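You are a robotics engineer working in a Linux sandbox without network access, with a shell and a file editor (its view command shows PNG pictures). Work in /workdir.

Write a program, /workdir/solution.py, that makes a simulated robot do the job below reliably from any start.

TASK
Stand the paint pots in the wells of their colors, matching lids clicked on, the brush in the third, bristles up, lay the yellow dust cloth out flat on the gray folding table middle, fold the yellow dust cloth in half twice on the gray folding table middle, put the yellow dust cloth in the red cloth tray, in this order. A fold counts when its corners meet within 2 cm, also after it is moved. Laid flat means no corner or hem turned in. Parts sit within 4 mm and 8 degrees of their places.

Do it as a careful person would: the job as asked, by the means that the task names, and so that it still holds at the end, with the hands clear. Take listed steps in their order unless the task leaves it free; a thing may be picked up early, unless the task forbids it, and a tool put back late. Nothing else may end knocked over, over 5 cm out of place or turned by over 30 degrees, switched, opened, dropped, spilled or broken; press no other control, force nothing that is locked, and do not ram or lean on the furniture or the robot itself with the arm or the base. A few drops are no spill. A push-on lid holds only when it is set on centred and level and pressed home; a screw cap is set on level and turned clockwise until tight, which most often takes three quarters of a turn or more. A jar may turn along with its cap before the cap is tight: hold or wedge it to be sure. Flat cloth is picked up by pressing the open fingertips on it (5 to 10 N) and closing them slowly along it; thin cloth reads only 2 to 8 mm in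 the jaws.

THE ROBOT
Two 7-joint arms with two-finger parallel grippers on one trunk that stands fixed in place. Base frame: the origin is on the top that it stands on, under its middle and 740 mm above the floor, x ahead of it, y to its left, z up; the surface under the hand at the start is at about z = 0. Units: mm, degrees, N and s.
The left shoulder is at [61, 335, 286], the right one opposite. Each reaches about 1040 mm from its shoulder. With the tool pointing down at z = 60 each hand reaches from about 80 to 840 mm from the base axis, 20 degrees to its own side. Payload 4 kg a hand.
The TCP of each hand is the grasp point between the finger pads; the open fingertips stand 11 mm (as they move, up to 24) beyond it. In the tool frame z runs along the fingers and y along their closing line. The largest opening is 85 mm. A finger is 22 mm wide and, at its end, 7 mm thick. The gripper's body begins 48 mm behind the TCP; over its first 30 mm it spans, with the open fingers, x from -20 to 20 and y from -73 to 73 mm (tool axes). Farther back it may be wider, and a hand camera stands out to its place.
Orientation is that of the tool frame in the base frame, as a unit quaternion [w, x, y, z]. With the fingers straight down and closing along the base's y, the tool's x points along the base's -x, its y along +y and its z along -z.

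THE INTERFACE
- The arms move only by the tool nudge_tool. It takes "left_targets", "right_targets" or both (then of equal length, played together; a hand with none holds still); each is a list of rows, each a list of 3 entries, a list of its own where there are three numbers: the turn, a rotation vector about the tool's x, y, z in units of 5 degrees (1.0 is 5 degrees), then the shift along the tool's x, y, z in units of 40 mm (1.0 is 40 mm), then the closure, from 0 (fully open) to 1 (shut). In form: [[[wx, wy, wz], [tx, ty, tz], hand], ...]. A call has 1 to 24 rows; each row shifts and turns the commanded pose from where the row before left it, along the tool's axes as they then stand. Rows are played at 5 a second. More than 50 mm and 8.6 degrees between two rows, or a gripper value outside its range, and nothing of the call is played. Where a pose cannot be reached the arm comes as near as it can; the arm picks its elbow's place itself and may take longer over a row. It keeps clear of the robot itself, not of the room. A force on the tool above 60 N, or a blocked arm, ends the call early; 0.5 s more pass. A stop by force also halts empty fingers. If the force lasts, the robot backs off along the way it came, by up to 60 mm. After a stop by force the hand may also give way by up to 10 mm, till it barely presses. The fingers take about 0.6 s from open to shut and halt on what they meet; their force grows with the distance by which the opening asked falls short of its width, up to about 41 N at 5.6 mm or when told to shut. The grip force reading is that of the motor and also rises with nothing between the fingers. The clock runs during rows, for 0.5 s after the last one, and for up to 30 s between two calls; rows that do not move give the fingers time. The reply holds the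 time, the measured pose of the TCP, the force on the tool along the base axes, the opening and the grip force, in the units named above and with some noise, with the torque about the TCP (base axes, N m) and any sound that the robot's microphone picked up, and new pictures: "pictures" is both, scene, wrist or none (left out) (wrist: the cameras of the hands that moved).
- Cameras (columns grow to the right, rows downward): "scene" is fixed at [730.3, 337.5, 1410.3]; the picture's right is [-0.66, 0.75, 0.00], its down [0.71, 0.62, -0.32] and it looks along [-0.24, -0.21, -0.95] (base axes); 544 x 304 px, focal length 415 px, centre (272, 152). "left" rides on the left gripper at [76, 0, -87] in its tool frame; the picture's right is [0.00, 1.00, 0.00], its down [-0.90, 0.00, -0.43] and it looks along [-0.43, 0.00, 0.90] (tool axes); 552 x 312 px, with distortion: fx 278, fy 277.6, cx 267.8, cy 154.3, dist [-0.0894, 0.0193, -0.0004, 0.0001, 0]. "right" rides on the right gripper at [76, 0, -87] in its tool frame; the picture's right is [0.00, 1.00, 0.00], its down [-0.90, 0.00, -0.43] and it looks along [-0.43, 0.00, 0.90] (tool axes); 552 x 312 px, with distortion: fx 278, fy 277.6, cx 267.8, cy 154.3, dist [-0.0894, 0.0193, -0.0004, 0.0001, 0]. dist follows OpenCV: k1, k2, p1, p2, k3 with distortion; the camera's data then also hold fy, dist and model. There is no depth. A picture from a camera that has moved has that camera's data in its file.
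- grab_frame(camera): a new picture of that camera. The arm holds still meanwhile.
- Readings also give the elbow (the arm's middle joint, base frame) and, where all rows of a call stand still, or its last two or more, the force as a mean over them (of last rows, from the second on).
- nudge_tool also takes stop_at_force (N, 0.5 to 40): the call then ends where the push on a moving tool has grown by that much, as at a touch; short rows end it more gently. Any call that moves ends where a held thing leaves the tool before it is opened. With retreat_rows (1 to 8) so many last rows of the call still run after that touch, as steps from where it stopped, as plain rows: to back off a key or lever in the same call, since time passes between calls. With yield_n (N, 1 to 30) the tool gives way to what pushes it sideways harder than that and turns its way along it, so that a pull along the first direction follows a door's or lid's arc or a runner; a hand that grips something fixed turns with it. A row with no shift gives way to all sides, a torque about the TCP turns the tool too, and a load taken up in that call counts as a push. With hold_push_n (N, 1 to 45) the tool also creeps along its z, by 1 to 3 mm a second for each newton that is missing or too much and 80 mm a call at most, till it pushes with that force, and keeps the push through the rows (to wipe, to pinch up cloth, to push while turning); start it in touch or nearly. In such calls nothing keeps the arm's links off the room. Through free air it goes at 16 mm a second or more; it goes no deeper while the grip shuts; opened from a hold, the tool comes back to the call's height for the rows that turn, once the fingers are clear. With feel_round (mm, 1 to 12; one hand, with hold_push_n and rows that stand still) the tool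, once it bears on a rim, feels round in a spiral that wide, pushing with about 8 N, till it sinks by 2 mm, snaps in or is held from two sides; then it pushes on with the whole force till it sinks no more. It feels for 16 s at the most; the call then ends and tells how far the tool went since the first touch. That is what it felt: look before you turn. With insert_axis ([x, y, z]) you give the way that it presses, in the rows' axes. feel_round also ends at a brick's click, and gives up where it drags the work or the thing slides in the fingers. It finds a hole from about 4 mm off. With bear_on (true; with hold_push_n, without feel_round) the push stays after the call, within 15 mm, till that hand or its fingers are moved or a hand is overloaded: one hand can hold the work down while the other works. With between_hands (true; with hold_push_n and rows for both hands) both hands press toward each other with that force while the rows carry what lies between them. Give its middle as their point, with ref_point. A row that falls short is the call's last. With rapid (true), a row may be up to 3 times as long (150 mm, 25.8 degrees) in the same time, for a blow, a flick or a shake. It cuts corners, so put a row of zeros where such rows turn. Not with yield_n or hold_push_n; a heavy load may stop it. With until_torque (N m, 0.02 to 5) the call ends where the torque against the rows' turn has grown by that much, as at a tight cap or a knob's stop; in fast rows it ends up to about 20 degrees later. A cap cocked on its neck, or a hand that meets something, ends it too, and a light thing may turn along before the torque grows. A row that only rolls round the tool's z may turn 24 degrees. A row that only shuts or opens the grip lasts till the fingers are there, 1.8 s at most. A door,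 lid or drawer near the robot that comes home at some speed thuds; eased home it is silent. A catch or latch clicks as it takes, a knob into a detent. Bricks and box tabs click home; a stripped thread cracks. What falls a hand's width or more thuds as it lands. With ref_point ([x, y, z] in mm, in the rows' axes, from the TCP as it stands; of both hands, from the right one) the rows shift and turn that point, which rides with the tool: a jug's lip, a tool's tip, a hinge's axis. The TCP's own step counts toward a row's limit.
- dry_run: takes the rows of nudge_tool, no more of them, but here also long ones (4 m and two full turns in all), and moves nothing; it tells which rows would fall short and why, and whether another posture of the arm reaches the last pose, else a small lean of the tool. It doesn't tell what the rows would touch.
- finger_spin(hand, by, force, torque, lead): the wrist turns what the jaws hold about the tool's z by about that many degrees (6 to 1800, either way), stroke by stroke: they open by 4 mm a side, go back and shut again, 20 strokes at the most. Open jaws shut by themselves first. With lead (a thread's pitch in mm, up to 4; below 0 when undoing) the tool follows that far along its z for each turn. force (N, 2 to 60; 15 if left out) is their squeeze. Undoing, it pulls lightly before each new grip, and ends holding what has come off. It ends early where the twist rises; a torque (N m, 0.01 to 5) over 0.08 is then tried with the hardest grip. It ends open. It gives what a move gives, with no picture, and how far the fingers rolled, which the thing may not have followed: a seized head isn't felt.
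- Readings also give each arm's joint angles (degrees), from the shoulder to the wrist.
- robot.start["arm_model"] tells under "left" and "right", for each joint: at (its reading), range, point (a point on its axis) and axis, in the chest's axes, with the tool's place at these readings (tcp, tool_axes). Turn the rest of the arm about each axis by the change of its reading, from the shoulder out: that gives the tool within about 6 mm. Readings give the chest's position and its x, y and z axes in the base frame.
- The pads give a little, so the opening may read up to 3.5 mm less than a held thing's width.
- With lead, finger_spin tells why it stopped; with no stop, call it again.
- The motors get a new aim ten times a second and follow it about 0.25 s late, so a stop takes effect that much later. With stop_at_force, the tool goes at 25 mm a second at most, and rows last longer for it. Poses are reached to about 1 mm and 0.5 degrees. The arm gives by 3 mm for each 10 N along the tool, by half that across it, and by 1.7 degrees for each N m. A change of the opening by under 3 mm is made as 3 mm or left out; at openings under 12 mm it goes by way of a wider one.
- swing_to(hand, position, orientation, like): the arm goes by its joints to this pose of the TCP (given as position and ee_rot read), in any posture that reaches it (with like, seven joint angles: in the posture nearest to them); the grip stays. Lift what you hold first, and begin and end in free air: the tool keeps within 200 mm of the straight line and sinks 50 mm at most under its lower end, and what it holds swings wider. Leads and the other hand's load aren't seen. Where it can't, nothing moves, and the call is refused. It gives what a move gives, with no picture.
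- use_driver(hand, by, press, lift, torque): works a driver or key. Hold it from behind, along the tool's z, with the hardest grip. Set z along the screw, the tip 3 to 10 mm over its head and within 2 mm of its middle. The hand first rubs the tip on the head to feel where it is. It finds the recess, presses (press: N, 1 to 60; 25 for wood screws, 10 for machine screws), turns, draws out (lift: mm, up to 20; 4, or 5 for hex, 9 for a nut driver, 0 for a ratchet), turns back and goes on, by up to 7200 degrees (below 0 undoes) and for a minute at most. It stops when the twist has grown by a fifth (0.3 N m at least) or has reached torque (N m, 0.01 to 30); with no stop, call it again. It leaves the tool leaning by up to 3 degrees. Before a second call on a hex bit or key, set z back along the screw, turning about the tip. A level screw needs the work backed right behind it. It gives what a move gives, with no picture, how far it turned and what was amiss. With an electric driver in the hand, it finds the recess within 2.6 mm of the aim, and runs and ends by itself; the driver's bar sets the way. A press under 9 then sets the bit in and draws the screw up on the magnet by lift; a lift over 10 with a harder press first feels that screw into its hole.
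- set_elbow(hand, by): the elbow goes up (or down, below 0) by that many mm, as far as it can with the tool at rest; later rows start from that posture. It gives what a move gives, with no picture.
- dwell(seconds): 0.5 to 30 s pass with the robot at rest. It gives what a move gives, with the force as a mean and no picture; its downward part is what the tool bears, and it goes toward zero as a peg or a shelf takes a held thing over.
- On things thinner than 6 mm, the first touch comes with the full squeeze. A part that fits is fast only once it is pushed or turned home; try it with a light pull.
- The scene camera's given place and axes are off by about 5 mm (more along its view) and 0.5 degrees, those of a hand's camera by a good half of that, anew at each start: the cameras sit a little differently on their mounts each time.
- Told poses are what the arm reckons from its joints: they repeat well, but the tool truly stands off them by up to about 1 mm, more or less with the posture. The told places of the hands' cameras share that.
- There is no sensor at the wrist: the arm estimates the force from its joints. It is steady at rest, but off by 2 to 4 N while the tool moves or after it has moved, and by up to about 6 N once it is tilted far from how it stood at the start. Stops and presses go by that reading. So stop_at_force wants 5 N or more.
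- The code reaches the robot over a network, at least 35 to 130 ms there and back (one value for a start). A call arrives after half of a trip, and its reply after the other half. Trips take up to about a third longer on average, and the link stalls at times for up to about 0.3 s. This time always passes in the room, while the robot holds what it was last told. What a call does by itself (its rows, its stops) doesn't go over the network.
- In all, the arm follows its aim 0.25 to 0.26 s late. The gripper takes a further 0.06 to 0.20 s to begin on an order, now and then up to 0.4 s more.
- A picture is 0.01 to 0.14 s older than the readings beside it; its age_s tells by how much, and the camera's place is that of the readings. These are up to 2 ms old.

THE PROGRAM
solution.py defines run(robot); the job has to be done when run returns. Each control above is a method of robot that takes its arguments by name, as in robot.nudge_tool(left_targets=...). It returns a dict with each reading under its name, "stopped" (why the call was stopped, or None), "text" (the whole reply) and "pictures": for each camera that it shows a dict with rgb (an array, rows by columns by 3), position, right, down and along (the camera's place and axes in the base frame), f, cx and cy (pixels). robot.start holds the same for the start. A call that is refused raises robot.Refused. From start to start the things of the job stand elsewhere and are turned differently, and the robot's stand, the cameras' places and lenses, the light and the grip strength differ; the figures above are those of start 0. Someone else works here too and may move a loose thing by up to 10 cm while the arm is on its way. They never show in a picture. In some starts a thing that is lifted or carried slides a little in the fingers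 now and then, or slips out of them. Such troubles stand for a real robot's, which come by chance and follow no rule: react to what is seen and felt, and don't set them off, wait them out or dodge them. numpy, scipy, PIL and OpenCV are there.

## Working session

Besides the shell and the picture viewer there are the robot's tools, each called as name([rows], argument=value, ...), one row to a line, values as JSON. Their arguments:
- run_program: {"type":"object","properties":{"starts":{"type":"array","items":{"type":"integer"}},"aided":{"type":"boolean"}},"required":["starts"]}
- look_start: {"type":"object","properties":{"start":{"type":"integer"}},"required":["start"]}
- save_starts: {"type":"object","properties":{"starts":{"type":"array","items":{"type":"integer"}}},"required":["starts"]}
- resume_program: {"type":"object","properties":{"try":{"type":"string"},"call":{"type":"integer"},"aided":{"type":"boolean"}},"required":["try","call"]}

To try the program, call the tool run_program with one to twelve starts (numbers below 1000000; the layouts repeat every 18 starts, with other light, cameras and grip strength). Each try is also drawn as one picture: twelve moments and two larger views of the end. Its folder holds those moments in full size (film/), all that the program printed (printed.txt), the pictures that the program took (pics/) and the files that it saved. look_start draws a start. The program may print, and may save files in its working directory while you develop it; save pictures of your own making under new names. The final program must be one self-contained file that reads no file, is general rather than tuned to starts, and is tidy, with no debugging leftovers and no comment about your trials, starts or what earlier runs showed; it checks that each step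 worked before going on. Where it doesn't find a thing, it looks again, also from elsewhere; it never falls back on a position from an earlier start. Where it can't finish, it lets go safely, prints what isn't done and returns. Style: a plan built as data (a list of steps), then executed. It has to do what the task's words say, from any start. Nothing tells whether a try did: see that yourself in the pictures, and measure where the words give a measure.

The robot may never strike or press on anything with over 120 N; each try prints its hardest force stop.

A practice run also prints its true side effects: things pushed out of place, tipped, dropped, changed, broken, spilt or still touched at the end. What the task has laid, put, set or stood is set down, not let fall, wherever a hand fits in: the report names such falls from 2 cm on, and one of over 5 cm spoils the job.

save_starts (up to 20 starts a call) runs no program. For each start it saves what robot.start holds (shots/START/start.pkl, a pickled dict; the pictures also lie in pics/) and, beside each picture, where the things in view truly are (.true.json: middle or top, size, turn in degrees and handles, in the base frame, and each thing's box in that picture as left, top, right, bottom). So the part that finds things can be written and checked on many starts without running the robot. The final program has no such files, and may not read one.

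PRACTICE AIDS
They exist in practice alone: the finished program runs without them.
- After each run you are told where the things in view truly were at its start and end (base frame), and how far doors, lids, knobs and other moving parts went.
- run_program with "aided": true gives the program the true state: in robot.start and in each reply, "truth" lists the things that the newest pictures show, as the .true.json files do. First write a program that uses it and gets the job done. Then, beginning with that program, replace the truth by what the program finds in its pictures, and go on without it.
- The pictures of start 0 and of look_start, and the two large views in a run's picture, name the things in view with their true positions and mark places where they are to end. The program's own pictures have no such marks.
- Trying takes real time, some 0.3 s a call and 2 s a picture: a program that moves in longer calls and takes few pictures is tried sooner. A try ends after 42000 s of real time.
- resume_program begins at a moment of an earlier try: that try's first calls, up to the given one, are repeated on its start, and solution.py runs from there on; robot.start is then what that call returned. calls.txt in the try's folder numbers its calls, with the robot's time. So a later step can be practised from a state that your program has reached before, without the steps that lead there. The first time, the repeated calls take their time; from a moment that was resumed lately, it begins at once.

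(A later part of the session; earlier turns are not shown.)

```bash
cd /workdir && cat src/b_plan.py
```

```text
# ---------------------------------------------------------------- rehearsing a motion

FORBIDDEN = 100.0               # the cost from which a way is not gone
SAFE_HEIGHT = 130.0             # fingertips this high pass over all that stands on the table
SWING_HEIGHT = 180.0            # and from this height they do so in a swing, which may sink

# Balls that cover the hand, in the tool's axes: x, y when shut, y gained for each mm of opening, z, radius.
FINGER_BALLS = np.array([(x, s * y, s * 0.5, z, r) for s in (-1, 1) for x, y, z, r in (
    (-6, 3, -5, 5), (6, 3, -5, 5), (-5, 5, -18, 7), (5, 5, -18, 7), (0, 9, -32, 11), (0, 16, -48, 15))])
PALM_BALLS = np.array([(0, -41, -0.14, -68, 22), (0, 41, 0.14, -68, 22), (0, 0, 0, -75, 28), (0, 0, 0, -115, 44),
                       (0, 0, 0, -160, 46), (0, 0, 0, -210, 46), (0, 0, 0, -260, 48), (0, 0, 0, -310, 54),
                       (78, 0, 0, -97, 33), (45, 0, 0, -120, 30)])
HAND_BALLS = np.vstack([FINGER_BALLS, PALM_BALLS])
COLUMN_HEIGHTS = np.arange(30.0, 300, 50)
BALL_RADII = np.r_[HAND_BALLS[:, 4], [48.0] * 4, [54.0] * 6, [52.0] * len(COLUMN_HEIGHTS)]
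OUTER = slice(0, len(HAND_BALLS))
COARSE = np.r_[4, 10, len(FINGER_BALLS):len(BALL_RADII)]
COARSE_RADII = BALL_RADII[COARSE] + np.r_[18, 18, [0] * (len(COARSE) - 2)]
DRIFT_RADII = COARSE_RADII + 16 * (COARSE >= len(HAND_BALLS))       # an elbow's place is less sure than a hand's
# The robot's own middle: its foot, the plate on it, the mast and the head.
TRUNK_BALLS = np.array([(0, 0, 15, 54), (45, 0, 98, 36), (0, 0, 98, 40), (-50, 0, 98, 40), (-100, 0, 98, 45)]
                       + [(-0.27 * z, 0, 100 + z, 32) for z in range(40, 800, 45)] + [(-220, 0, 950, 130)], float)


def hand_balls(poses):
    opening = poses[..., 6, None]
    z = HAND_BALLS[:, 3] + (np.arange(len(HAND_BALLS)) < len(FINGER_BALLS)) * tip_reach(opening)
    local = np.stack([HAND_BALLS[:, 0] + 0 * z, HAND_BALLS[:, 1] + HAND_BALLS[:, 2] * opening, z], -1)
    return poses[..., None, :3] + local @ np.swapaxes(axes_of(poses), -1, -2)


def arm_balls(model, poses, points):
    shoulder, elbow, wrist = (points[..., i, None, :] for i in (1, 3, 5))
    column = np.c_[np.tile(model.foot[:2], (len(COLUMN_HEIGHTS), 1)), COLUMN_HEIGHTS]
    return np.concatenate([hand_balls(poses),
                           wrist + (elbow - wrist) * np.linspace(0.2, 0.8, 4)[:, None],
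                           elbow + (shoulder - elbow) * np.linspace(0, 0.85, 6)[:, None],
                           np.broadcast_to(column, poses.shape[:-1] + column.shape)], -2)


def subdivided(rows, parts):
    """Rows along the second axis, with each step between them cut into so many parts."""
    steps = [rows[:, :-1] + np.diff(rows, axis=1) * i / parts for i in range(1, parts + 1)]
    return np.concatenate([rows[:, :1], np.stack(steps, 2).reshape(len(rows), -1, *rows.shape[2:])], 1)


def gap_between(a, a_radii, b, b_radii):
    """The least gap between two sets of balls, over all leading axes."""
    square = (a ** 2).sum(-1)[..., :, None] + (b ** 2).sum(-1)[..., None, :] - 2 * a @ np.swapaxes(b, -1, -2)
    return (np.sqrt(np.maximum(square, 0)) - a_radii[:, None] - b_radii).min((-1, -2))


def block(a, b, radius, height):
    """Something that stands on the table: a line in the plane, a radius round it, and its height."""
    return np.array([a[0], a[1], b[0], b[1], radius, height], float)


def table_top(left_edge):
    return block((-1e4, left_edge - 1e5), (1e4, left_edge - 1e5), 1e5, 0)


def plan_gap(xy, blocks):
    """How far each point lies from each block's outline, seen from above."""
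    start, line = blocks[:, :2], blocks[:, 2:4] - blocks[:, :2]
    offset = np.asarray(xy)[..., None, :2] - start
    along = np.clip((offset * line).sum(-1) / np.maximum((line ** 2).sum(-1), 1e-9), 0, 1)
    return np.linalg.norm(offset - along[..., None] * line, axis=-1) - blocks[:, 4]


def block_gap(balls, radii, blocks):
    if not len(blocks):
        return np.full(balls.shape[:-2], 1e3)
    blocks = np.array(blocks)
    side, above = plan_gap(balls, blocks), balls[..., 2, None] - blocks[:, 5]
    gap = np.hypot(np.maximum(side, 0), np.maximum(above, 0)) + np.minimum(np.maximum(side, above), 0)
    return (gap - radii[:, None]).min((-1, -2))


def squeeze(margin, hard, easy):
    """A cost that is nothing with an easy margin, 1 at the hard limit and forbidding beyond it."""
    short = np.maximum(easy - margin, 0) / (easy - hard)
    return np.where(margin < hard, FORBIDDEN * short, short ** 2)


def tightest(margins, hard, easy, leaving=False):
    """The cost of the least margin along the second axis. A way may leave a place that is too tight."""
    return squeeze(margins.min(1) + leaving * np.maximum(hard + 3 - margins[:, 0], 0), hard, easy)


LEANS = np.array([[(x, y) for y in range(-40, 41, 8)] for x in range(-32, 33, 8)], float)


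def lean_strains(hand, tips, leans):
    """How hard it comes to the arm to have its fingertips at each place with each of that place's leans."""
    angle = np.radians(np.linalg.norm(leans, axis=-1, keepdims=True))
    back = np.concatenate([-np.radians(leans) * np.sinc(angle / np.pi), np.cos(angle)], -1)
    arm = tips[:, None, None] + back * (WRIST_TO_TCP + 24) - hand.model.shoulder
    span, aside = np.linalg.norm(arm, axis=-1), np.linalg.norm(arm[..., :2], axis=-1)
    trunk = gap_between(tips[:, None, None, None] + back[..., None, :] * np.array([[110.0], [220.0], [330.0]]),
                        np.full(3, 52.0), TRUNK_BALLS[:9, :3], TRUNK_BALLS[:9, 3])
    return sum((np.maximum(short, 0) / scale) ** 2 for short, scale in (
        (280 - span, 14), (span - 695, 14), (190 - aside, 40), (35 - trunk, 12), (angle[..., 0] - 0.72, 0.03)))


def easy_leans(tips, wishes):
    """For each hand and place of its fingertips, a lean near the wished one that keeps the arm at ease.

    Hands that are near each other splay apart, and lean alike along the line between them."""
    first, last = (tips[hand][:, :2] for hand in (list(tips)[0], list(tips)[-1]))
    span = np.linalg.norm(last - first, axis=1)[:, None, None, None]
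    line = np.where(span > 1, (last - first)[:, None, None] / np.maximum(span, 1), [1.0, 0.0])
    grid = LEANS[..., :1] * line + LEANS[..., 1:] * line[..., ::-1] * [-1, 1]
    costs, splays = {}, {}
    for hand, side in zip(tips, (1, -1)):
        splays[hand] = line * side * np.clip((160 - span) / 6, 0, 12) * (span > 1)
        costs[hand] = lean_strains(hand, tips[hand], grid + splays[hand]) \
            + ((grid - wishes[:, None, None]) ** 2).sum(-1) / 15 ** 2
    shared = sum(cost.min(2, keepdims=True) for cost in costs.values())
    leans = {}
    for hand, cost in costs.items():
        cost = np.where(span[..., 0] < 200, cost - cost.min(2, keepdims=True) + shared, cost)
        weight = np.exp(-4 * (cost - cost.min((1, 2), keepdims=True)))[..., None]
        leans[hand] = (weight * grid).sum((1, 2)) / weight.sum((1, 2)) + splays[hand][:, 0, 0]
    return leans


class Rehearsal:
    """Ways that one hand might go, each a list of key poses, tried on the arm's model."""

    def __init__(self, hand, ways, blocks, steps=3, from_here=False):
        self.ways = np.array(ways)
        model, poses = hand.model, subdivided(self.ways, steps)
        q = np.tile(hand.joints, (len(ways), 1)) if from_here else model.upright(poses[:, 0])
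        joints, points, misses = [], [], []
        for i in range(poses.shape[1]):
            q, at, miss = model.follow(q, poses[:, i], 6)
            joints.append(q), points.append(at), misses.append(miss)
        joints, points = np.degrees(np.stack(joints, 1)), np.stack(points, 1)
        self.swivel = swivel(points)
        balls = arm_balls(model, *[subdivided(rows, 4 if from_here else 1) for rows in (poses, points)])
        self.balls, hand_only = balls[:, :, COARSE], (balls[:, :, OUTER], BALL_RADII[OUTER])
        self.trunk_gap = gap_between(self.balls, DRIFT_RADII, TRUNK_BALLS[:, :3], TRUNK_BALLS[:, 3])
        own, palm = len(BALL_RADII) - len(COLUMN_HEIGHTS) - 1, len(FINGER_BALLS)
        cost = functools.partial(tightest, leaving=from_here)
        self.parts = {
            "reach": squeeze(-np.max(misses, 0), -6.0, -2.0),
            "joints": cost(np.minimum(joints - model.limits[:, 0], model.limits[:, 1] - joints),
                           np.array([8, 8, 8, 2.5, 8, 3, 7]), np.array([40, 30, 60, 14, 50, 15, 35])).sum(1),
            "posture": (np.minimum(joints[:, int(from_here):, 1].min(1), 0) / 16) ** 2 + (self.swivel.max(1) / 40) ** 2,
            "trunk": cost(self.trunk_gap, 8, 35),
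            "column": cost(gap_between(*hand_only, balls[:, :, own:], BALL_RADII[own:]), 15, 45),
            "things": 3 * cost(block_gap(*hand_only, blocks[1:]), 1.5, 14),
            "table": cost(block_gap(balls[:, :, palm:own], BALL_RADII[palm:own], blocks[:1]), 6, 20)}
        self.cost = sum(self.parts.values())

    def clear_of(self, balls):
        return tightest(gap_between(self.balls, COARSE_RADII, balls, COARSE_RADII), 10, 45)


class Body:
    """The robot's controls."""

    def __init__(self, robot):
        self.robot = robot
        self.left, self.right = self.hands = [Hand(side, robot.start) for side in ("left", "right")]
        self.reply = robot.start
        self.heard, self.row_reached = "", 0
        self.table = table_top(1e4)
        self.things = lambda: []

    def blocks(self):
        """The table's top and then all that stands on it."""
        return [self.table] + self.things()

    def other(self, hand):
        return self.right if hand is self.left else self.left

    def take(self, reply):
        self.reply = reply
        self.heard += reply["text"]
        for hand in self.hands:
            hand.read(reply)
        return reply["stopped"]

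    @staticmethod
    def row(a, b):
        axes = axes_of(a)
        spin = Rotation.from_matrix(axes.T @ axes_of(b)).as_rotvec(degrees=True) / 5
        return [spin.tolist(), (axes.T @ (b[:3] - a[:3]) / 40).tolist(), float(np.clip(1 - b[6] / FULL_OPEN, 0, 1))]

    def foresee(self, rows):
        """For each hand at each of its rows: how far its elbow will have swung, and the arm's gap to the rest of the robot."""
        trials = [Rehearsal(hand, [poses], [self.table], 1, True) for hand, poses in rows.items()]
        between = gap_between(trials[0].balls, COARSE_RADII, trials[1].balls, COARSE_RADII) if len(trials) == 2 else math.inf
        return (np.array([trial.swivel[0] for trial in trials]),
                np.array([np.minimum(trial.trunk_gap, between + 12)[0, ::4] for trial in trials]))

    def rows_at_ease(self, path, first):
        """How many rows of a path, from this one on, can be played before an elbow has drifted far, or near the robot."""
        rows = {hand: np.array(path.rows[hand][first:first + 25]) for hand in path.hands}
        if not any(len(poses) > 2 and rows_between(poses.min(0), poses.max(0)) > 1.2 for poses in rows.values()):
            return 24
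        swivels, gaps = self.foresee({hand: poses[::2] for hand, poses in rows.items()})
        return min([24, *2 * np.flatnonzero(np.any((swivels > 50) | (swivels > 14) & (gaps < 22), 0)) - 2])

    def play(self, path, **options):
        """Plays a path; tells why it stopped early, or None."""
        first, count = 0, len(path.rows[path.hands[0]]) - 1
        while first < count:
            length = 24 if options else self.rows_at_ease(path, first)
            if length < 3:
                self.raise_elbows(path.hands, 9)
                length = max(3, self.rows_at_ease(path, first))
            rows = {hand: path.rows[hand][first:first + length + 1] for hand in path.hands}
            targets = {hand.side + "_targets": [self.row(a, b) for a, b in zip(poses, poses[1:])]
                       for hand, poses in rows.items()}
            stopped = self.take(self.robot.nudge_tool(**targets, **options))
            for hand, poses in rows.items():
                hand.aim = poses[-1]
                if stopped or "hold_push_n" in options or rows_between(hand.aim, hand.pose, 1.6, 1.0) > 1:
                    down = axes_of(hand.pose)[:, 2]
                    load = -float(hand.force @ down)
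                    hand.aim = moved(hand.pose, opening=hand.aim[6])
                    hand.aim[:3] += down * GIVE * (load if load > 4 and not stopped else 0)
            if stopped:
                row = re.search(r"row (\d+)", stopped)
                self.row_reached = min(count, first + (int(row.group(1)) if row else length))
                return stopped
            first += length
        return None

    def play_out(self, path):
        """Plays a path to its end, also where the cloth leaves a hand on the way; tells whether it did leave."""
        stopped, left = self.play(path), False
        while stopped:
            if "left the tool" not in stopped:
                raise Trouble(f"the way is barred: {stopped}")
            rest = [path.rows[hand][self.row_reached:] for hand in path.hands]
            path, left = Path(*path.hands).through(rest, 130), True
            stopped = self.play(path)
        return left

    def rate(self, ways):
        """The cost of each way. Both hands go the ways of the same number together; a hand with none rests."""
        trials = [Rehearsal(hand, ways.get(hand, [[self.rest_pose(hand)]]), self.blocks()) for hand in self.hands]
        return sum(trial.cost + tightest(trial.trunk_gap[:, -4:], 19, 36) for trial in trials) \
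            + 2 * trials[0].clear_of(trials[1].balls)

    def polish(self, ways, stiffness, rounds=5, count=36):
        """Searches at random for leans that make these ways easier; the fingertips keep their places.

        For each key, the stiffness is the cost of ten degrees; the first key keeps its lean. Gives the cost and the ways."""
        random = np.random.default_rng(0)
        tips = {hand: np.array([np.r_[tip_of(p), p[3:]] for p in way]) for hand, way in ways.items()}
        places = np.linspace(0, 4, len(stiffness))[:, None]
        blend = np.maximum(0, 1 - abs(places - np.arange(1, 5)))
        blend[1:, 0] = np.maximum(blend[1:, 0], places[1:, 0] < 1)
        best, spread = np.zeros((len(ways), 4, 2)), 9.0
        for _ in range(rounds):
            shape = (count,) + best.shape
            draws = best + spread * (random.normal(size=shape) * 0.6 + random.normal(size=(count, 1, 4, 2)) * 0.7) \
                * (random.random((count, 1, 4, 1)) < 0.7)
            draws[0] = best
            offsets = np.zeros((count, len(ways), len(stiffness), 7))
            offsets[..., 4:6] = blend @ draws
            tried = {hand: by_tips(keys + offsets[:, i]) for i, (hand, keys) in enumerate(tips.items())}
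            costs = self.rate(tried) + ((offsets / 10) ** 2).sum((1, 3)) @ stiffness
            i = np.argmin(costs)
            best, spread = draws[i], spread * (0.9 if costs[i] > FORBIDDEN else 0.6)
        return float(costs[i]), {hand: keys[i] for hand, keys in tried.items()}

    def swing(self, hand, goal):
        """Goes by the joints to this pose, with the elbow up; tells what hindered it, or None."""
        if tip_of(hand.aim)[2] < SWING_HEIGHT - 10:
            self.play(Path(hand).up(SWING_HEIGHT - tip_of(hand.aim)[2]))
        x, y, z, w = Rotation.from_matrix(axes_of(goal)).as_quat()
        like = np.degrees(hand.model.upright(goal[None])[0])
        try:
            stopped = self.take(self.robot.swing_to(hand=hand.side, position=goal[:3].tolist(),
                                                    orientation=[w, x, y, z], like=like.tolist()))
        except self.robot.Refused as refusal:
            return str(refusal)
        hand.aim = moved(hand.pose, opening=hand.aim[6])
        return stopped

    def rest_pose(self, hand):
        return pose((410, 450) if hand is self.left else (420, -350), 260, 5, opening=hand.aim[6])

    def routes(self, hand, goal):
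        """Ways of five keys from where the hand is to the goal: at once, early or late, over the top or by the side."""
        start, rest = hand.aim, self.rest_pose(hand)
        quarters = [start + (goal - start) * i / 4 for i in range(5)]
        bow = np.outer([0, 0.8, 1, 0.8, 0], np.eye(7)[2] * 90)
        out = np.outer([0, 0.8, 1, 0.8, 0], np.r_[heading(hand.outward(quarters[2])) * 110, np.zeros(5)])
        rest[3] = quarters[2][3]
        ways = np.array([quarters, quarters + bow, quarters + out, quarters + out + bow,
                         [start, quarters[2], goal, goal, goal], [start, start, start, quarters[2], goal],
                         [start, rest, rest, rest, goal], [start, rest, goal, goal, goal]])
        lengths = [sum(rows_between(a, b) for a, b in zip(way, way[1:])) for way in ways]
        return ways, np.array(lengths) / 25 + [0, 0.1, 0.1, 0.2, 0.3, 0.3, 0.3, 0.3]

    def best_route(self, goals):
        """The best routes of the left and the right hand to their goals, and their cost."""
        routes = [self.routes(hand, goals[hand]) for hand in self.hands]
        trials = [Rehearsal(hand, ways, self.blocks(), from_here=True) for hand, (ways, _) in zip(self.hands, routes)]
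        left, right = (trial.cost + extra for trial, (_, extra) in zip(trials, routes))
        gaps = gap_between(trials[0].balls[:, :, None], COARSE_RADII, trials[1].balls.swapaxes(0, 1), COARSE_RADII)
        total = left[:, None] + right + 2 * tightest(gaps, 8, 45, True)
        i, j = np.unravel_index(np.argmin(total), total.shape)
        return (routes[0][0][i], routes[1][0][j]), float(total[i, j])

    def route(self, goals):
        """The best routes to the goals, and their cost; a hand with no goal gives way if it must."""
        ways, cost = self.best_route({hand: goals.get(hand, hand.aim) for hand in self.hands})
        if len(goals) == 1 and cost > 2:
            aside = self.best_route({hand: goals.get(hand, self.rest_pose(hand)) for hand in self.hands})
            ways, cost = min((ways, cost), (aside[0], aside[1] + 0.5), key=lambda choice: choice[1])
        return ways, cost

    def go(self, ways):
        moving = {hand: way for hand, way in zip(self.hands, ways) if np.ptp(way, axis=0).max() > 1e-6}
        return self.play(Path(*moving).through(moving.values())) if moving else None

    def draw_near(self, goals):
        """Goes a part of the way and sets the elbows right there, since they drift on long ways; tells whether it could."""
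        for shares in ((1, 0.7), (0.7, 1), (0.7, 0.7), (1, 0), (0, 1), (0.4, 0.4)):
            ways, cost = self.best_route({hand: hand.aim + (goals.get(hand, hand.aim) - hand.aim) * share
                                          for hand, share in zip(self.hands, shares)})
            if cost < 8:
                stopped = self.go(ways)
                self.raise_elbows(self.hands, 9)
                return not stopped
        return False

    def travel(self, goals):
        """Takes the hands through free air to these poses."""
        low = [hand for hand in goals if tip_of(hand.aim)[2] < SAFE_HEIGHT - 25
               and np.linalg.norm((hand.aim - goals[hand])[:3]) > 45]
        if low:
            self.play(Path(*low).to(*[moved(hand.aim, dz=SAFE_HEIGHT - tip_of(hand.aim)[2]) for hand in low]))
        self.raise_elbows(goals, 28)
        ways, cost = self.route(goals)
        if cost >= FORBIDDEN and self.draw_near(goals):
            ways, cost = self.route(goals)
        stopped = self.go(ways) if cost < FORBIDDEN else self.swing_round(goals)
        if not stopped and not self.arrived(goals):
            stopped = self.swing_round(goals) or (None if self.arrived(goals) else "an arm fell short")
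        if stopped:
            raise Trouble(f"the way is barred: {stopped}")

    def raise_elbows(self, hands, drift):
        """Brings back up the elbows that have swung sideways by more than so many degrees."""
        for hand in hands:
            if hand.swivel > drift:
                with contextlib.suppress(self.robot.Refused):
                    self.take(self.robot.set_elbow(hand=hand.side, by=150))

    def arrived(self, goals):
        """Whether the hands are at their goals, with the arms at ease."""
        self.raise_elbows(goals, 13)
        return all(rows_between(hand.pose, goal, 12, 5) < 1 and hand.swivel < 40 for hand, goal in goals.items())

    def swing_round(self, goals):
        """Reaches the goals by the joints and by way of the rest poses, where no straight route serves."""
        for hand in sorted(self.hands, key=lambda hand: -hand.sign * hand.aim[1]):
            if rows_between(hand.aim, self.rest_pose(hand)) > 0.5 or hand.swivel > 25:
                self.swing(hand, self.rest_pose(hand))
        ways, cost = self.best_route({hand: goals.get(hand, hand.aim) for hand in self.hands})
        if cost < FORBIDDEN:
            return self.go(ways)
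        for hand, goal in goals.items():
            stopped = self.swing(hand, moved(goal, dz=max(0.0, SWING_HEIGHT - tip_of(goal)[2])))
            if stopped:
                return stopped
        return self.play(Path(*goals).to(*goals.values()))
```

```bash
cd /workdir && sed -n 1068,1116p runs/028_start108/log.txt | cut -c1-210; echo ======; sed -n 893,916p runs/028_start105/log.txt | cut -c1-210; echo =====; sed -n 1296,1320p runs/028_start109/log.txt | cut -c1-210;  sed -n 1366,1385p runs/028_start109/log.txt | cut -c1-210
```

```text
     r 209.8 185.4 26.2 146.1 -3.0 2.0 2.3 | err 4.4 -1.9 3.0 -0.3 | F 4.6 -0.1 6.2 | T 0.05 -0.22 0.16 | q 62 50 -16 88 13 43 64
[917.9] play_out<_outed<rise_to rows 3 real 16  
     l 413.2 90.2 47.9 -120.8 -2.7 -3.0 4.3 | err -0.6 0.1 -2.0 -0.2 | F -5.2 3.6 -3.1 | T 0.01 0.22 0.13 | q 22 39 -14 108 8 34 82
     r 208.5 182.6 46.6 146.0 -3.4 1.8 2.3 | err -1.2 -2.9 -3.4 -0.1 | F 6.3 -0.6 -1.3 | T 0.21 0.05 0.22 | q 62 48 -17 87 12 46 64
SHOT 87 pinch CLOTH [[418, 103, 4], [212, 199, 15], [42, -41, 1], [273, -191, 1]] open 0.91 top 37.0
SHOT 88 pinch CLOTH [[417, 103, 4], [211, 199, 15], [42, -41, 1], [273, -191, 1]] open 0.91 top 37.0
EV 918 pinch [4.3 2.3] lr o40 0@35 1@35 span 225 cost 11 at [230 100] c90 | n88 open 0.91 top 37 z [4,15,1,1] 03:327 12:294 01:228 23:275
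[921.1] play_out<_outed<hang rows 12 real 39  
     l 413.0 92.9 363.4 -118.0 5.2 -6.5 4.9 | err -2.4 1.9 0.7 -0.1 | F -6.3 3.9 -1.2 | T -0.28 0.02 0.24 | q 15 11 -21 86 2 76 82
     r 204.9 183.2 362.6 150.3 13.4 6.2 2.3 | err 3.7 -1.1 0.4 -0.3 | F 7.8 -3.2 -0.9 | T -0.02 -0.01 0.17 | q 74 25 -12 67 18 81 64
[922.5] play_out<_outed<hang rows 4 real 17  
     l 413.5 91.3 361.3 -118.0 5.4 -6.3 2.3 | err -1.9 0.3 -1.4 -0.1 | F -10.0 5.2 -0.2 | T -0.69 0.06 0.34 | q 15 11 -21 86 2 76 82
     r 205.8 182.9 361.6 150.6 13.9 6.3 2.3 | err 4.6 -1.4 -0.6 -0.1 | F 12.2 -4.7 -1.0 | T 0.08 -0.28 0.11 | q 74 25 -12 68 18 81 64
EV 922 change_span taut 233 gain 8 
[925.9] play_out<_outed<glide rows 14 real 45  
     l 341.6 -118.3 336.9 -90.9 1.0 -11.9 2.3 | err -4.4 -4.1 1.4 -0.9 | F -14.4 0.3 -0.2 | T -0.59 -0.24 0.23 | q 41 24 -21 73 3 73 31
     r 117.5 -110.0 335.4 180.3 -7.7 -14.7 2.3 | err 0.6 2.7 0.5 0.3 | F 15.8 -2.9 0.5 | T -0.36 -0.28 0.20 | q 60 2 -12 102 -2 93 109
[930.4] play_out<_outed<glide rows 19 real 64  
     l 345.0 207.4 48.6 -89.3 -2.5 6.3 2.3 | err -2.2 2.9 -3.3 0.7 | F -19.8 0.5 0.9 | T -0.46 -0.16 0.22 | q 22 31 -8 126 18 29 45
     r 114.3 202.4 51.5 179.3 1.2 9.7 2.3 | err 1.3 -0.5 -0.2 -0.7 | F 21.2 -0.7 -0.3 | T -0.07 -0.22 0.19 | q 81 42 -4 98 6 30 90
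SHOT 89 glide CLOTH [[348, 227, 5], [114, 221, 21], [78, -71, 1], [354, -96, 1]] open 0.92 top 41.0
EV 930 glide [2.3, 2.3] | n89 open 0.92 top 41 z [5,21,1,1] 03:323 12:295 01:235 23:277
[932.3] play_out<_outed<set_down rows 6 real 27  
     l 346.5 204.5 30.1 -90.5 -3.8 -4.4 2.3 | err -1.4 -0.4 0.3 -0.5 | F -19.0 -1.0 1.8 | T -0.66 -0.23 0.18 | q 4 35 -19 129 15 20 56
     r 117.3 203.8 30.1 179.7 -4.7 0.5 2.3 | err 1.7 0.8 0.3 -0.3 | F 22.2 -0.2 -0.6 | T -0.15 -0.30 0.25 | q 76 50 -10 86 4 45 95
[933.7] bear_down<set_down<lay rows 4 real 21 {'hold_push_n': 9} 
     l 346.5 204.0 29.3 -90.4 -3.9 -4.4 2.3 | err -0.1 -1.3 -0.5 -0.4 | F -17.9 0.8 9.5 | T -0.81 -0.22 0.13 | q 4 35 -18 129 15 20 56
     r 117.1 202.5 26.7 179.7 -4.6 0.0 2.3 | err 0.1 1.4 -3.4 0.0 | F 22.3 0.0 5.2 | T -0.19 -0.33 0.19 | q 76 50 -10 86 4 45 95
[936.2] slide_jaws<set_down<lay rows 7 real 28 {'hold_push_n': 9} 
     l 361.3 237.6 22.6 -90.2 -1.1 -5.1 44.8 | err 15.0 -5.2 -2.9 0.2 | F 1.4 -6.2 8.8 | T -0.01 -0.33 0.22 | q -1 36 -17 131 18 15 60
     r 102.6 231.7 24.6 180.0 -6.7 0.5 44.8 | err -14.3 -9.8 1.3 0.3 | F 5.6 -22.2 10.6 | T -1.34 0.43 0.26 | q 76 53 -11 80 3 48 95
[937.5] play_out<_outed<set_down rows 4 real 14  
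     l 360.3 239.6 118.9 -89.9 -1.7 -4.9 44.5 | err -1.0 2.2 -1.2 0.3 | F 0.4 0.7 -1.3 | T -0.14 -0.04 0.23 | q -12 22 -30 125 9 36 66
     r 101.3 228.9 108.9 181.3 -6.1 1.4 43.6 | err -0.9 -2.8 -12.3 1.3 | F 5.3 -19.2 -13.8 | T -1.66 0.21 -0.30 | q 75 45 -13 79 4 56 95
     TEXT ['the left upper arm leant on something, up to 27 N']
[938.5] travel<see<g rows 1 real 3  stopped in row 1 (left hand): the arm was blocked; the commanded pose is now the measured one
     r 99.0 225.7 124.6 181.8 -6.0 1.9 44.5 | err -2.3 -3.2 -27.0 0.6 | F -0.9 0.1 -0.9 | T -0.01 -0.24 -0.07 | q 75 43 -13 79 3 57 96
     TEXT ['the left upper arm leant on something, up to 52 N', 'hardest press of base, trunk or arm so far: 38 N']
[943.9] go<travel<see rows 23 real 14  
     r 419.5 -348.7 272.6 4.7 -0.1 -0.8 44.5 | err -0.5 1.3 12.6 -0.3 | F 0.6 -0.2 -1.1 | T 0.16 -0.14 0.17 | q 32 10 41 104 -7 68 16
     TEXT ['hardest press of base, trunk or arm so far: 38 N']
[943.9] ELBOW ASTRAY right [ 32.  10.  41. 104.  -7.  68.  16.] -> [ 32.  10.  41. 104.  -7.  68.  16.]
[944.8] swing<_swung<swing_round rows 2 real 3  
     l 360.3 239.4 201.6 -89.9 -1.6 -4.9 44.5 | err 0.0 -0.2 -0.1 0.0 | F -0.1 -0.5 -1.7 | T -0.06 -0.06 0.13 | q -18 12 -34 118 2 53 73
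     TEXT ['hardest press of base, trunk or arm so far: 38 N']
[948.5] SWING real 13 
     l 410.1 450.0 259.7 5.0 0.0 0.0 44.5 | err 0.1 0.0 -0.3 0.0 | F 1.8 0.9 -1.1 | T 0.08 -0.26 0.08 | q -20 11 -1 103 0 66 14
     TEXT ['hardest press of base, trunk or arm so far: 38 N']
[949.4] go<swing_round<travel rows 1 real 2  
======
[802.3] play_out<_outed<glide rows 19 real 75  
     l 333.5 183.9 46.2 -89.4 -15.4 38.6 2.7 | err 0.2 1.7 0.1 0.6 | F -12.5 -0.2 -1.4 | T 0.12 -0.21 0.20 | q 40 52 -7 99 21 71 29
     r 89.2 186.6 48.6 -0.6 3.5 23.8 2.3 | err -1.5 -0.8 -1.3 -0.6 | F 10.1 -1.7 -1.6 | T 0.11 0.18 0.00 | q 92 38 5 117 -23 1 -66
SHOT 83 glide CLOTH [[335, 219, 22], [101, 213, 23], [66, -82, 3], [336, -107, 2]] open 0.9 top 48.0
EV 802 glide [2.7, 2.3] | n83 open 0.9 top 48 z [22,23,3,2] 03:327 12:298 01:234 23:271
[804.9] play_out<_outed<set_down rows 9 real 39  
     l 332.7 193.3 30.3 -90.3 -11.0 0.8 2.7 | err 0.3 0.6 -0.2 -0.3 | F -9.9 0.8 -0.5 | T -0.21 0.06 0.13 | q 8 38 -20 122 16 33 51
     r 93.3 191.5 30.3 0.2 -4.8 2.5 2.3 | err -1.1 -0.4 0.5 0.2 | F 9.8 -2.6 -2.1 | T 0.22 0.01 0.06 | q 87 46 7 93 -16 40 -70
[806.4] bear_down<set_down<lay rows 4 real 21 {'hold_push_n': 9} 
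     l 331.9 193.4 26.4 -90.2 -10.5 0.7 2.7 | err 0.6 0.2 -4.1 -0.2 | F -8.9 0.5 10.7 | T 0.08 -0.02 0.21 | q 8 38 -20 123 16 32 50
     r 92.9 191.5 26.4 0.3 -4.6 2.6 2.3 | err -1.4 2.3 -3.4 0.3 | F 8.9 -1.9 8.9 | T -0.02 0.33 0.03 | q 88 47 7 93 -16 39 -70
[808.4] slide_jaws<set_down<lay rows 7 real 25 {'hold_push_n': 9} 
     l 337.6 230.5 22.2 -90.2 -9.8 0.3 45.2 | err 6.2 -1.9 -0.2 -0.0 | F -0.2 -1.0 4.4 | T 0.34 -0.04 -0.01 | q 3 38 -19 125 18 29 54
     r 90.6 224.7 25.1 -0.6 -6.3 2.4 44.5 | err -2.1 -5.9 2.9 -0.9 | F 7.4 -10.1 10.4 | T -0.40 -0.75 0.74 | q 87 50 6 85 -16 44 -72
[809.7] play_out<_outed<set_down rows 4 real 12  stopped in row 4 (left hand): the arm was blocked (arm near the other arm); the commanded pose is now the meas
     l 336.1 231.0 48.8 -90.2 -10.3 0.4 44.1 | err -1.3 0.5 -72.1 0.1 | F -1.2 0.2 -0.2 | T 0.03 0.18 -0.11 | q 1 34 -22 124 16 34 56
     r 89.1 221.7 42.2 -0.7 -6.4 1.9 44.1 | err -1.1 -3.1 -79.5 -0.1 | F 0.1 -1.5 0.5 | T 0.19 0.01 -0.04 | q 87 49 7 85 -16 47 -72
PRINT lay the cloth out flat: the way is barred: stopped in row 4 (left hand): the arm was blocked (arm near the other arm); the commanded pose is now the measured one
[811.5] clear_away<execute<execute rows 6 real 5  
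     l 335.6 231.3 150.6 -90.2 -10.1 0.4 44.1 | err -0.5 0.3 -0.8 -0.0 | F -1.1 -0.8 -1.2 | T 0.17 -0.20 0.05 | q -6 21 -29 118 8 53 62
[813.4] clear_away<execute<execute rows 6 real 5  
     r 88.4 221.3 89.2 -0.5 -6.3 1.5 44.1 | err -0.7 -0.4 -62.4 0.2 | F -1.3 -0.9 -1.6 | T 0.03 0.08 0.12 | q 88 44 8 83 -15 53 -74
[816.5] go<travel<look rows 11 real 9  
     l 403.1 -28.0 288.1 -20.2 23.8 -8.8 85.0 | err -0.5 -0.3 -0.7 -0.2 | F -1.1 1.2 0.6 | T -0.11 0.26 0.23 | q 54 13 -1 101 20 46 -46
=====
[1103.0] play_out<_outed<press rows 2 real 30  
     l 343.2 176.0 27.5 36.8 -3.9 -2.5 40.0 | err 3.1 1.4 1.6 -0.2 | F 10.7 18.2 -0.4 | T -0.62 -1.59 0.69 | q 18 35 -8 127 2 21 -64
     r 268.6 136.8 29.2 204.1 9.7 5.0 41.3 | err -3.3 -0.7 2.5 -0.1 | F -10.7 -17.4 9.9 | T -1.12 -1.68 0.50 | q 66 44 -6 102 24 29 113
[1104.4] bear_down<press<pinch rows 4 real 36 {'hold_push_n': 9} 
     l 343.0 175.9 27.1 36.8 -3.9 -2.4 40.0 | err 1.1 -0.7 -0.4 -0.0 | F 11.5 17.5 7.3 | T -0.43 -1.67 0.59 | q 18 35 -8 127 2 21 -65
     r 267.9 135.4 29.2 204.3 9.3 4.2 41.3 | err -0.3 0.8 3.8 0.2 | F -9.9 -16.1 7.1 | T -1.12 -1.58 0.48 | q 66 44 -6 101 24 30 114
[1106.6] slide_jaws<pinch<g rows 2 real 38 {'hold_push_n': 9} 
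     l 343.4 173.8 29.4 37.1 -3.7 -3.1 6.4 | err 0.6 -2.0 3.5 0.4 | F 11.6 14.3 6.3 | T -0.86 -1.75 0.50 | q 18 34 -9 127 2 21 -64
     r 267.3 134.5 31.1 204.4 9.1 3.9 4.8 | err -1.1 -1.1 3.4 0.1 | F -10.4 -14.8 6.9 | T -0.78 -1.47 0.46 | q 66 44 -7 101 24 31 114
[1108.1] play_out<_outed<rise_to rows 2 real 16  
     l 342.2 174.1 48.4 37.2 -4.1 -2.8 4.0 | err -1.0 0.4 -1.5 0.1 | F 12.4 14.3 -5.1 | T -0.42 -1.74 0.67 | q 18 31 -9 127 1 25 -64
     r 266.6 134.5 50.5 204.6 9.3 3.9 4.0 | err -1.1 -0.2 0.9 0.1 | F -12.2 -14.5 2.3 | T -0.68 -1.57 0.40 | q 65 42 -8 101 24 34 115
SHOT 114 pinch CLOTH [[339, 174, 35], [344, 176, 34], [348, 177, 18], [293, 163, 59]] open 0.13 top 59.0
SHOT 115 pinch CLOTH [[339, 174, 35], [344, 176, 34], [348, 177, 18], [293, 163, 59]] open 0.13 top 59.0
EV 1108 pinch [4. 4.] lr o40 0@7 3@58 span 173 cost 11 at [250  70] c75 | n115 open 0.13 top 59 z [18,34,35,59] SPREAD 70 T[2, 3]
[1112.7] play_out<_outed<hang rows 12 real 56  stopped in row 8 (left hand): the arm was blocked (hand on the other arm); the commanded pose is now the measu
     l 343.8 177.4 209.4 53.0 -4.8 -5.0 4.0 | err 3.6 2.8 -153.6 -24.8 | F -1.6 -1.9 -0.2 | T -0.12 0.26 -0.04 | q 18 11 -4 115 -7 57 -72
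     r 272.1 135.9 212.7 203.5 8.3 5.7 3.5 | err 0.3 -1.5 -150.3 -2.8 | F 1.3 -1.3 0.8 | T -0.25 0.13 0.11 | q 103 34 55 92 -28 59 161
PRINT lay the cloth out flat: the way is barred: stopped in row 8 (left hand): the arm was blocked (hand on the other arm); the commanded pose is now the measured one
[1120.6] clear_away<execute<execute rows 34 real 101 {'stop_at_force': 8} 
     l 344.8 176.9 45.4 53.0 -5.1 -5.0 4.0 | err 1.0 -0.5 1.6 -0.0 | F -1.9 0.3 0.6 | T -0.45 -0.03 0.07 | q 18 32 -5 127 -9 25 -67
     r 271.6 132.1 47.2 203.9 7.6 4.9 3.5 | err -0.5 -3.8 0.1 0.3 | F 0.2 0.4 1.7 | T 0.19 0.21 0.11 | q 86 43 26 102 -24 32 157
[1123.0] clear_away<execute<execute rows 6 real 30  
     l 344.0 177.6 153.8 53.0 -4.8 -5.1 44.0 | err -0.8 0.7 -0.0 0.0 | F -1.9 -0.4 -0.3 | T -0.09 0.09 0.04 | q 19 16 -3 120 -8 46 -70
[1125.7] clear_away<execute<execute rows 6 real 33  
     l 252.4 223.6 362.9 125.4 -0.5 0.1 4.5 | err 0.6 0.5 -0.1 -0.1 | F 1.5 -3.3 -1.2 | T -0.16 -0.09 0.06 | q 35 -13 5 107 1 86 -156
[1191.6] play_out<_outed<hang rows 4 real 14  
     r 384.6 108.7 364.0 68.7 0.8 1.8 2.4 | err -1.4 1.1 1.0 0.2 | F -3.7 4.2 -0.9 | T 0.27 0.08 0.33 | q 50 32 -6 52 3 94 13
     l 250.9 224.2 363.3 125.4 -0.4 -0.0 4.5 | err 0.6 -0.2 0.3 -0.1 | F 2.5 -4.7 -1.0 | T -0.19 -0.09 -0.03 | q 35 -13 5 107 1 86 -156
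[1192.9] play_out<_outed<hang rows 4 real 14  
     r 386.6 107.6 362.8 68.4 0.7 2.0 2.4 | err -0.9 1.3 -0.2 -0.1 | F -5.4 4.8 0.1 | T 0.30 0.20 0.40 | q 50 32 -6 53 3 93 13
     l 250.3 224.9 363.0 125.4 -0.2 -0.0 4.5 | err 1.5 -0.8 0.0 -0.1 | F 5.3 -5.6 -1.3 | T -0.01 -0.11 -0.09 | q 35 -13 5 107 1 86 -156
EV 1193 change_span taut 183 gain -8 
[1197.8] play_out<_outed<glide rows 18 real 66  
     r 25.2 223.9 336.0 43.8 -3.6 -2.1 1.9 | err 12.7 2.7 0.1 -1.2 | F 8.4 7.3 3.9 | T 0.04 0.33 0.43 | q 91 37 0 49 -4 96 -48
     l 140.0 346.4 336.7 30.7 -15.8 5.7 4.5 | err -5.8 -0.8 1.6 0.7 | F -7.6 -8.8 2.1 | T -0.18 -0.03 -0.40 | q 38 -23 19 120 7 99 -52
     TEXT ['the left upper arm leant on something, up to 6 N']
EV CAP
```

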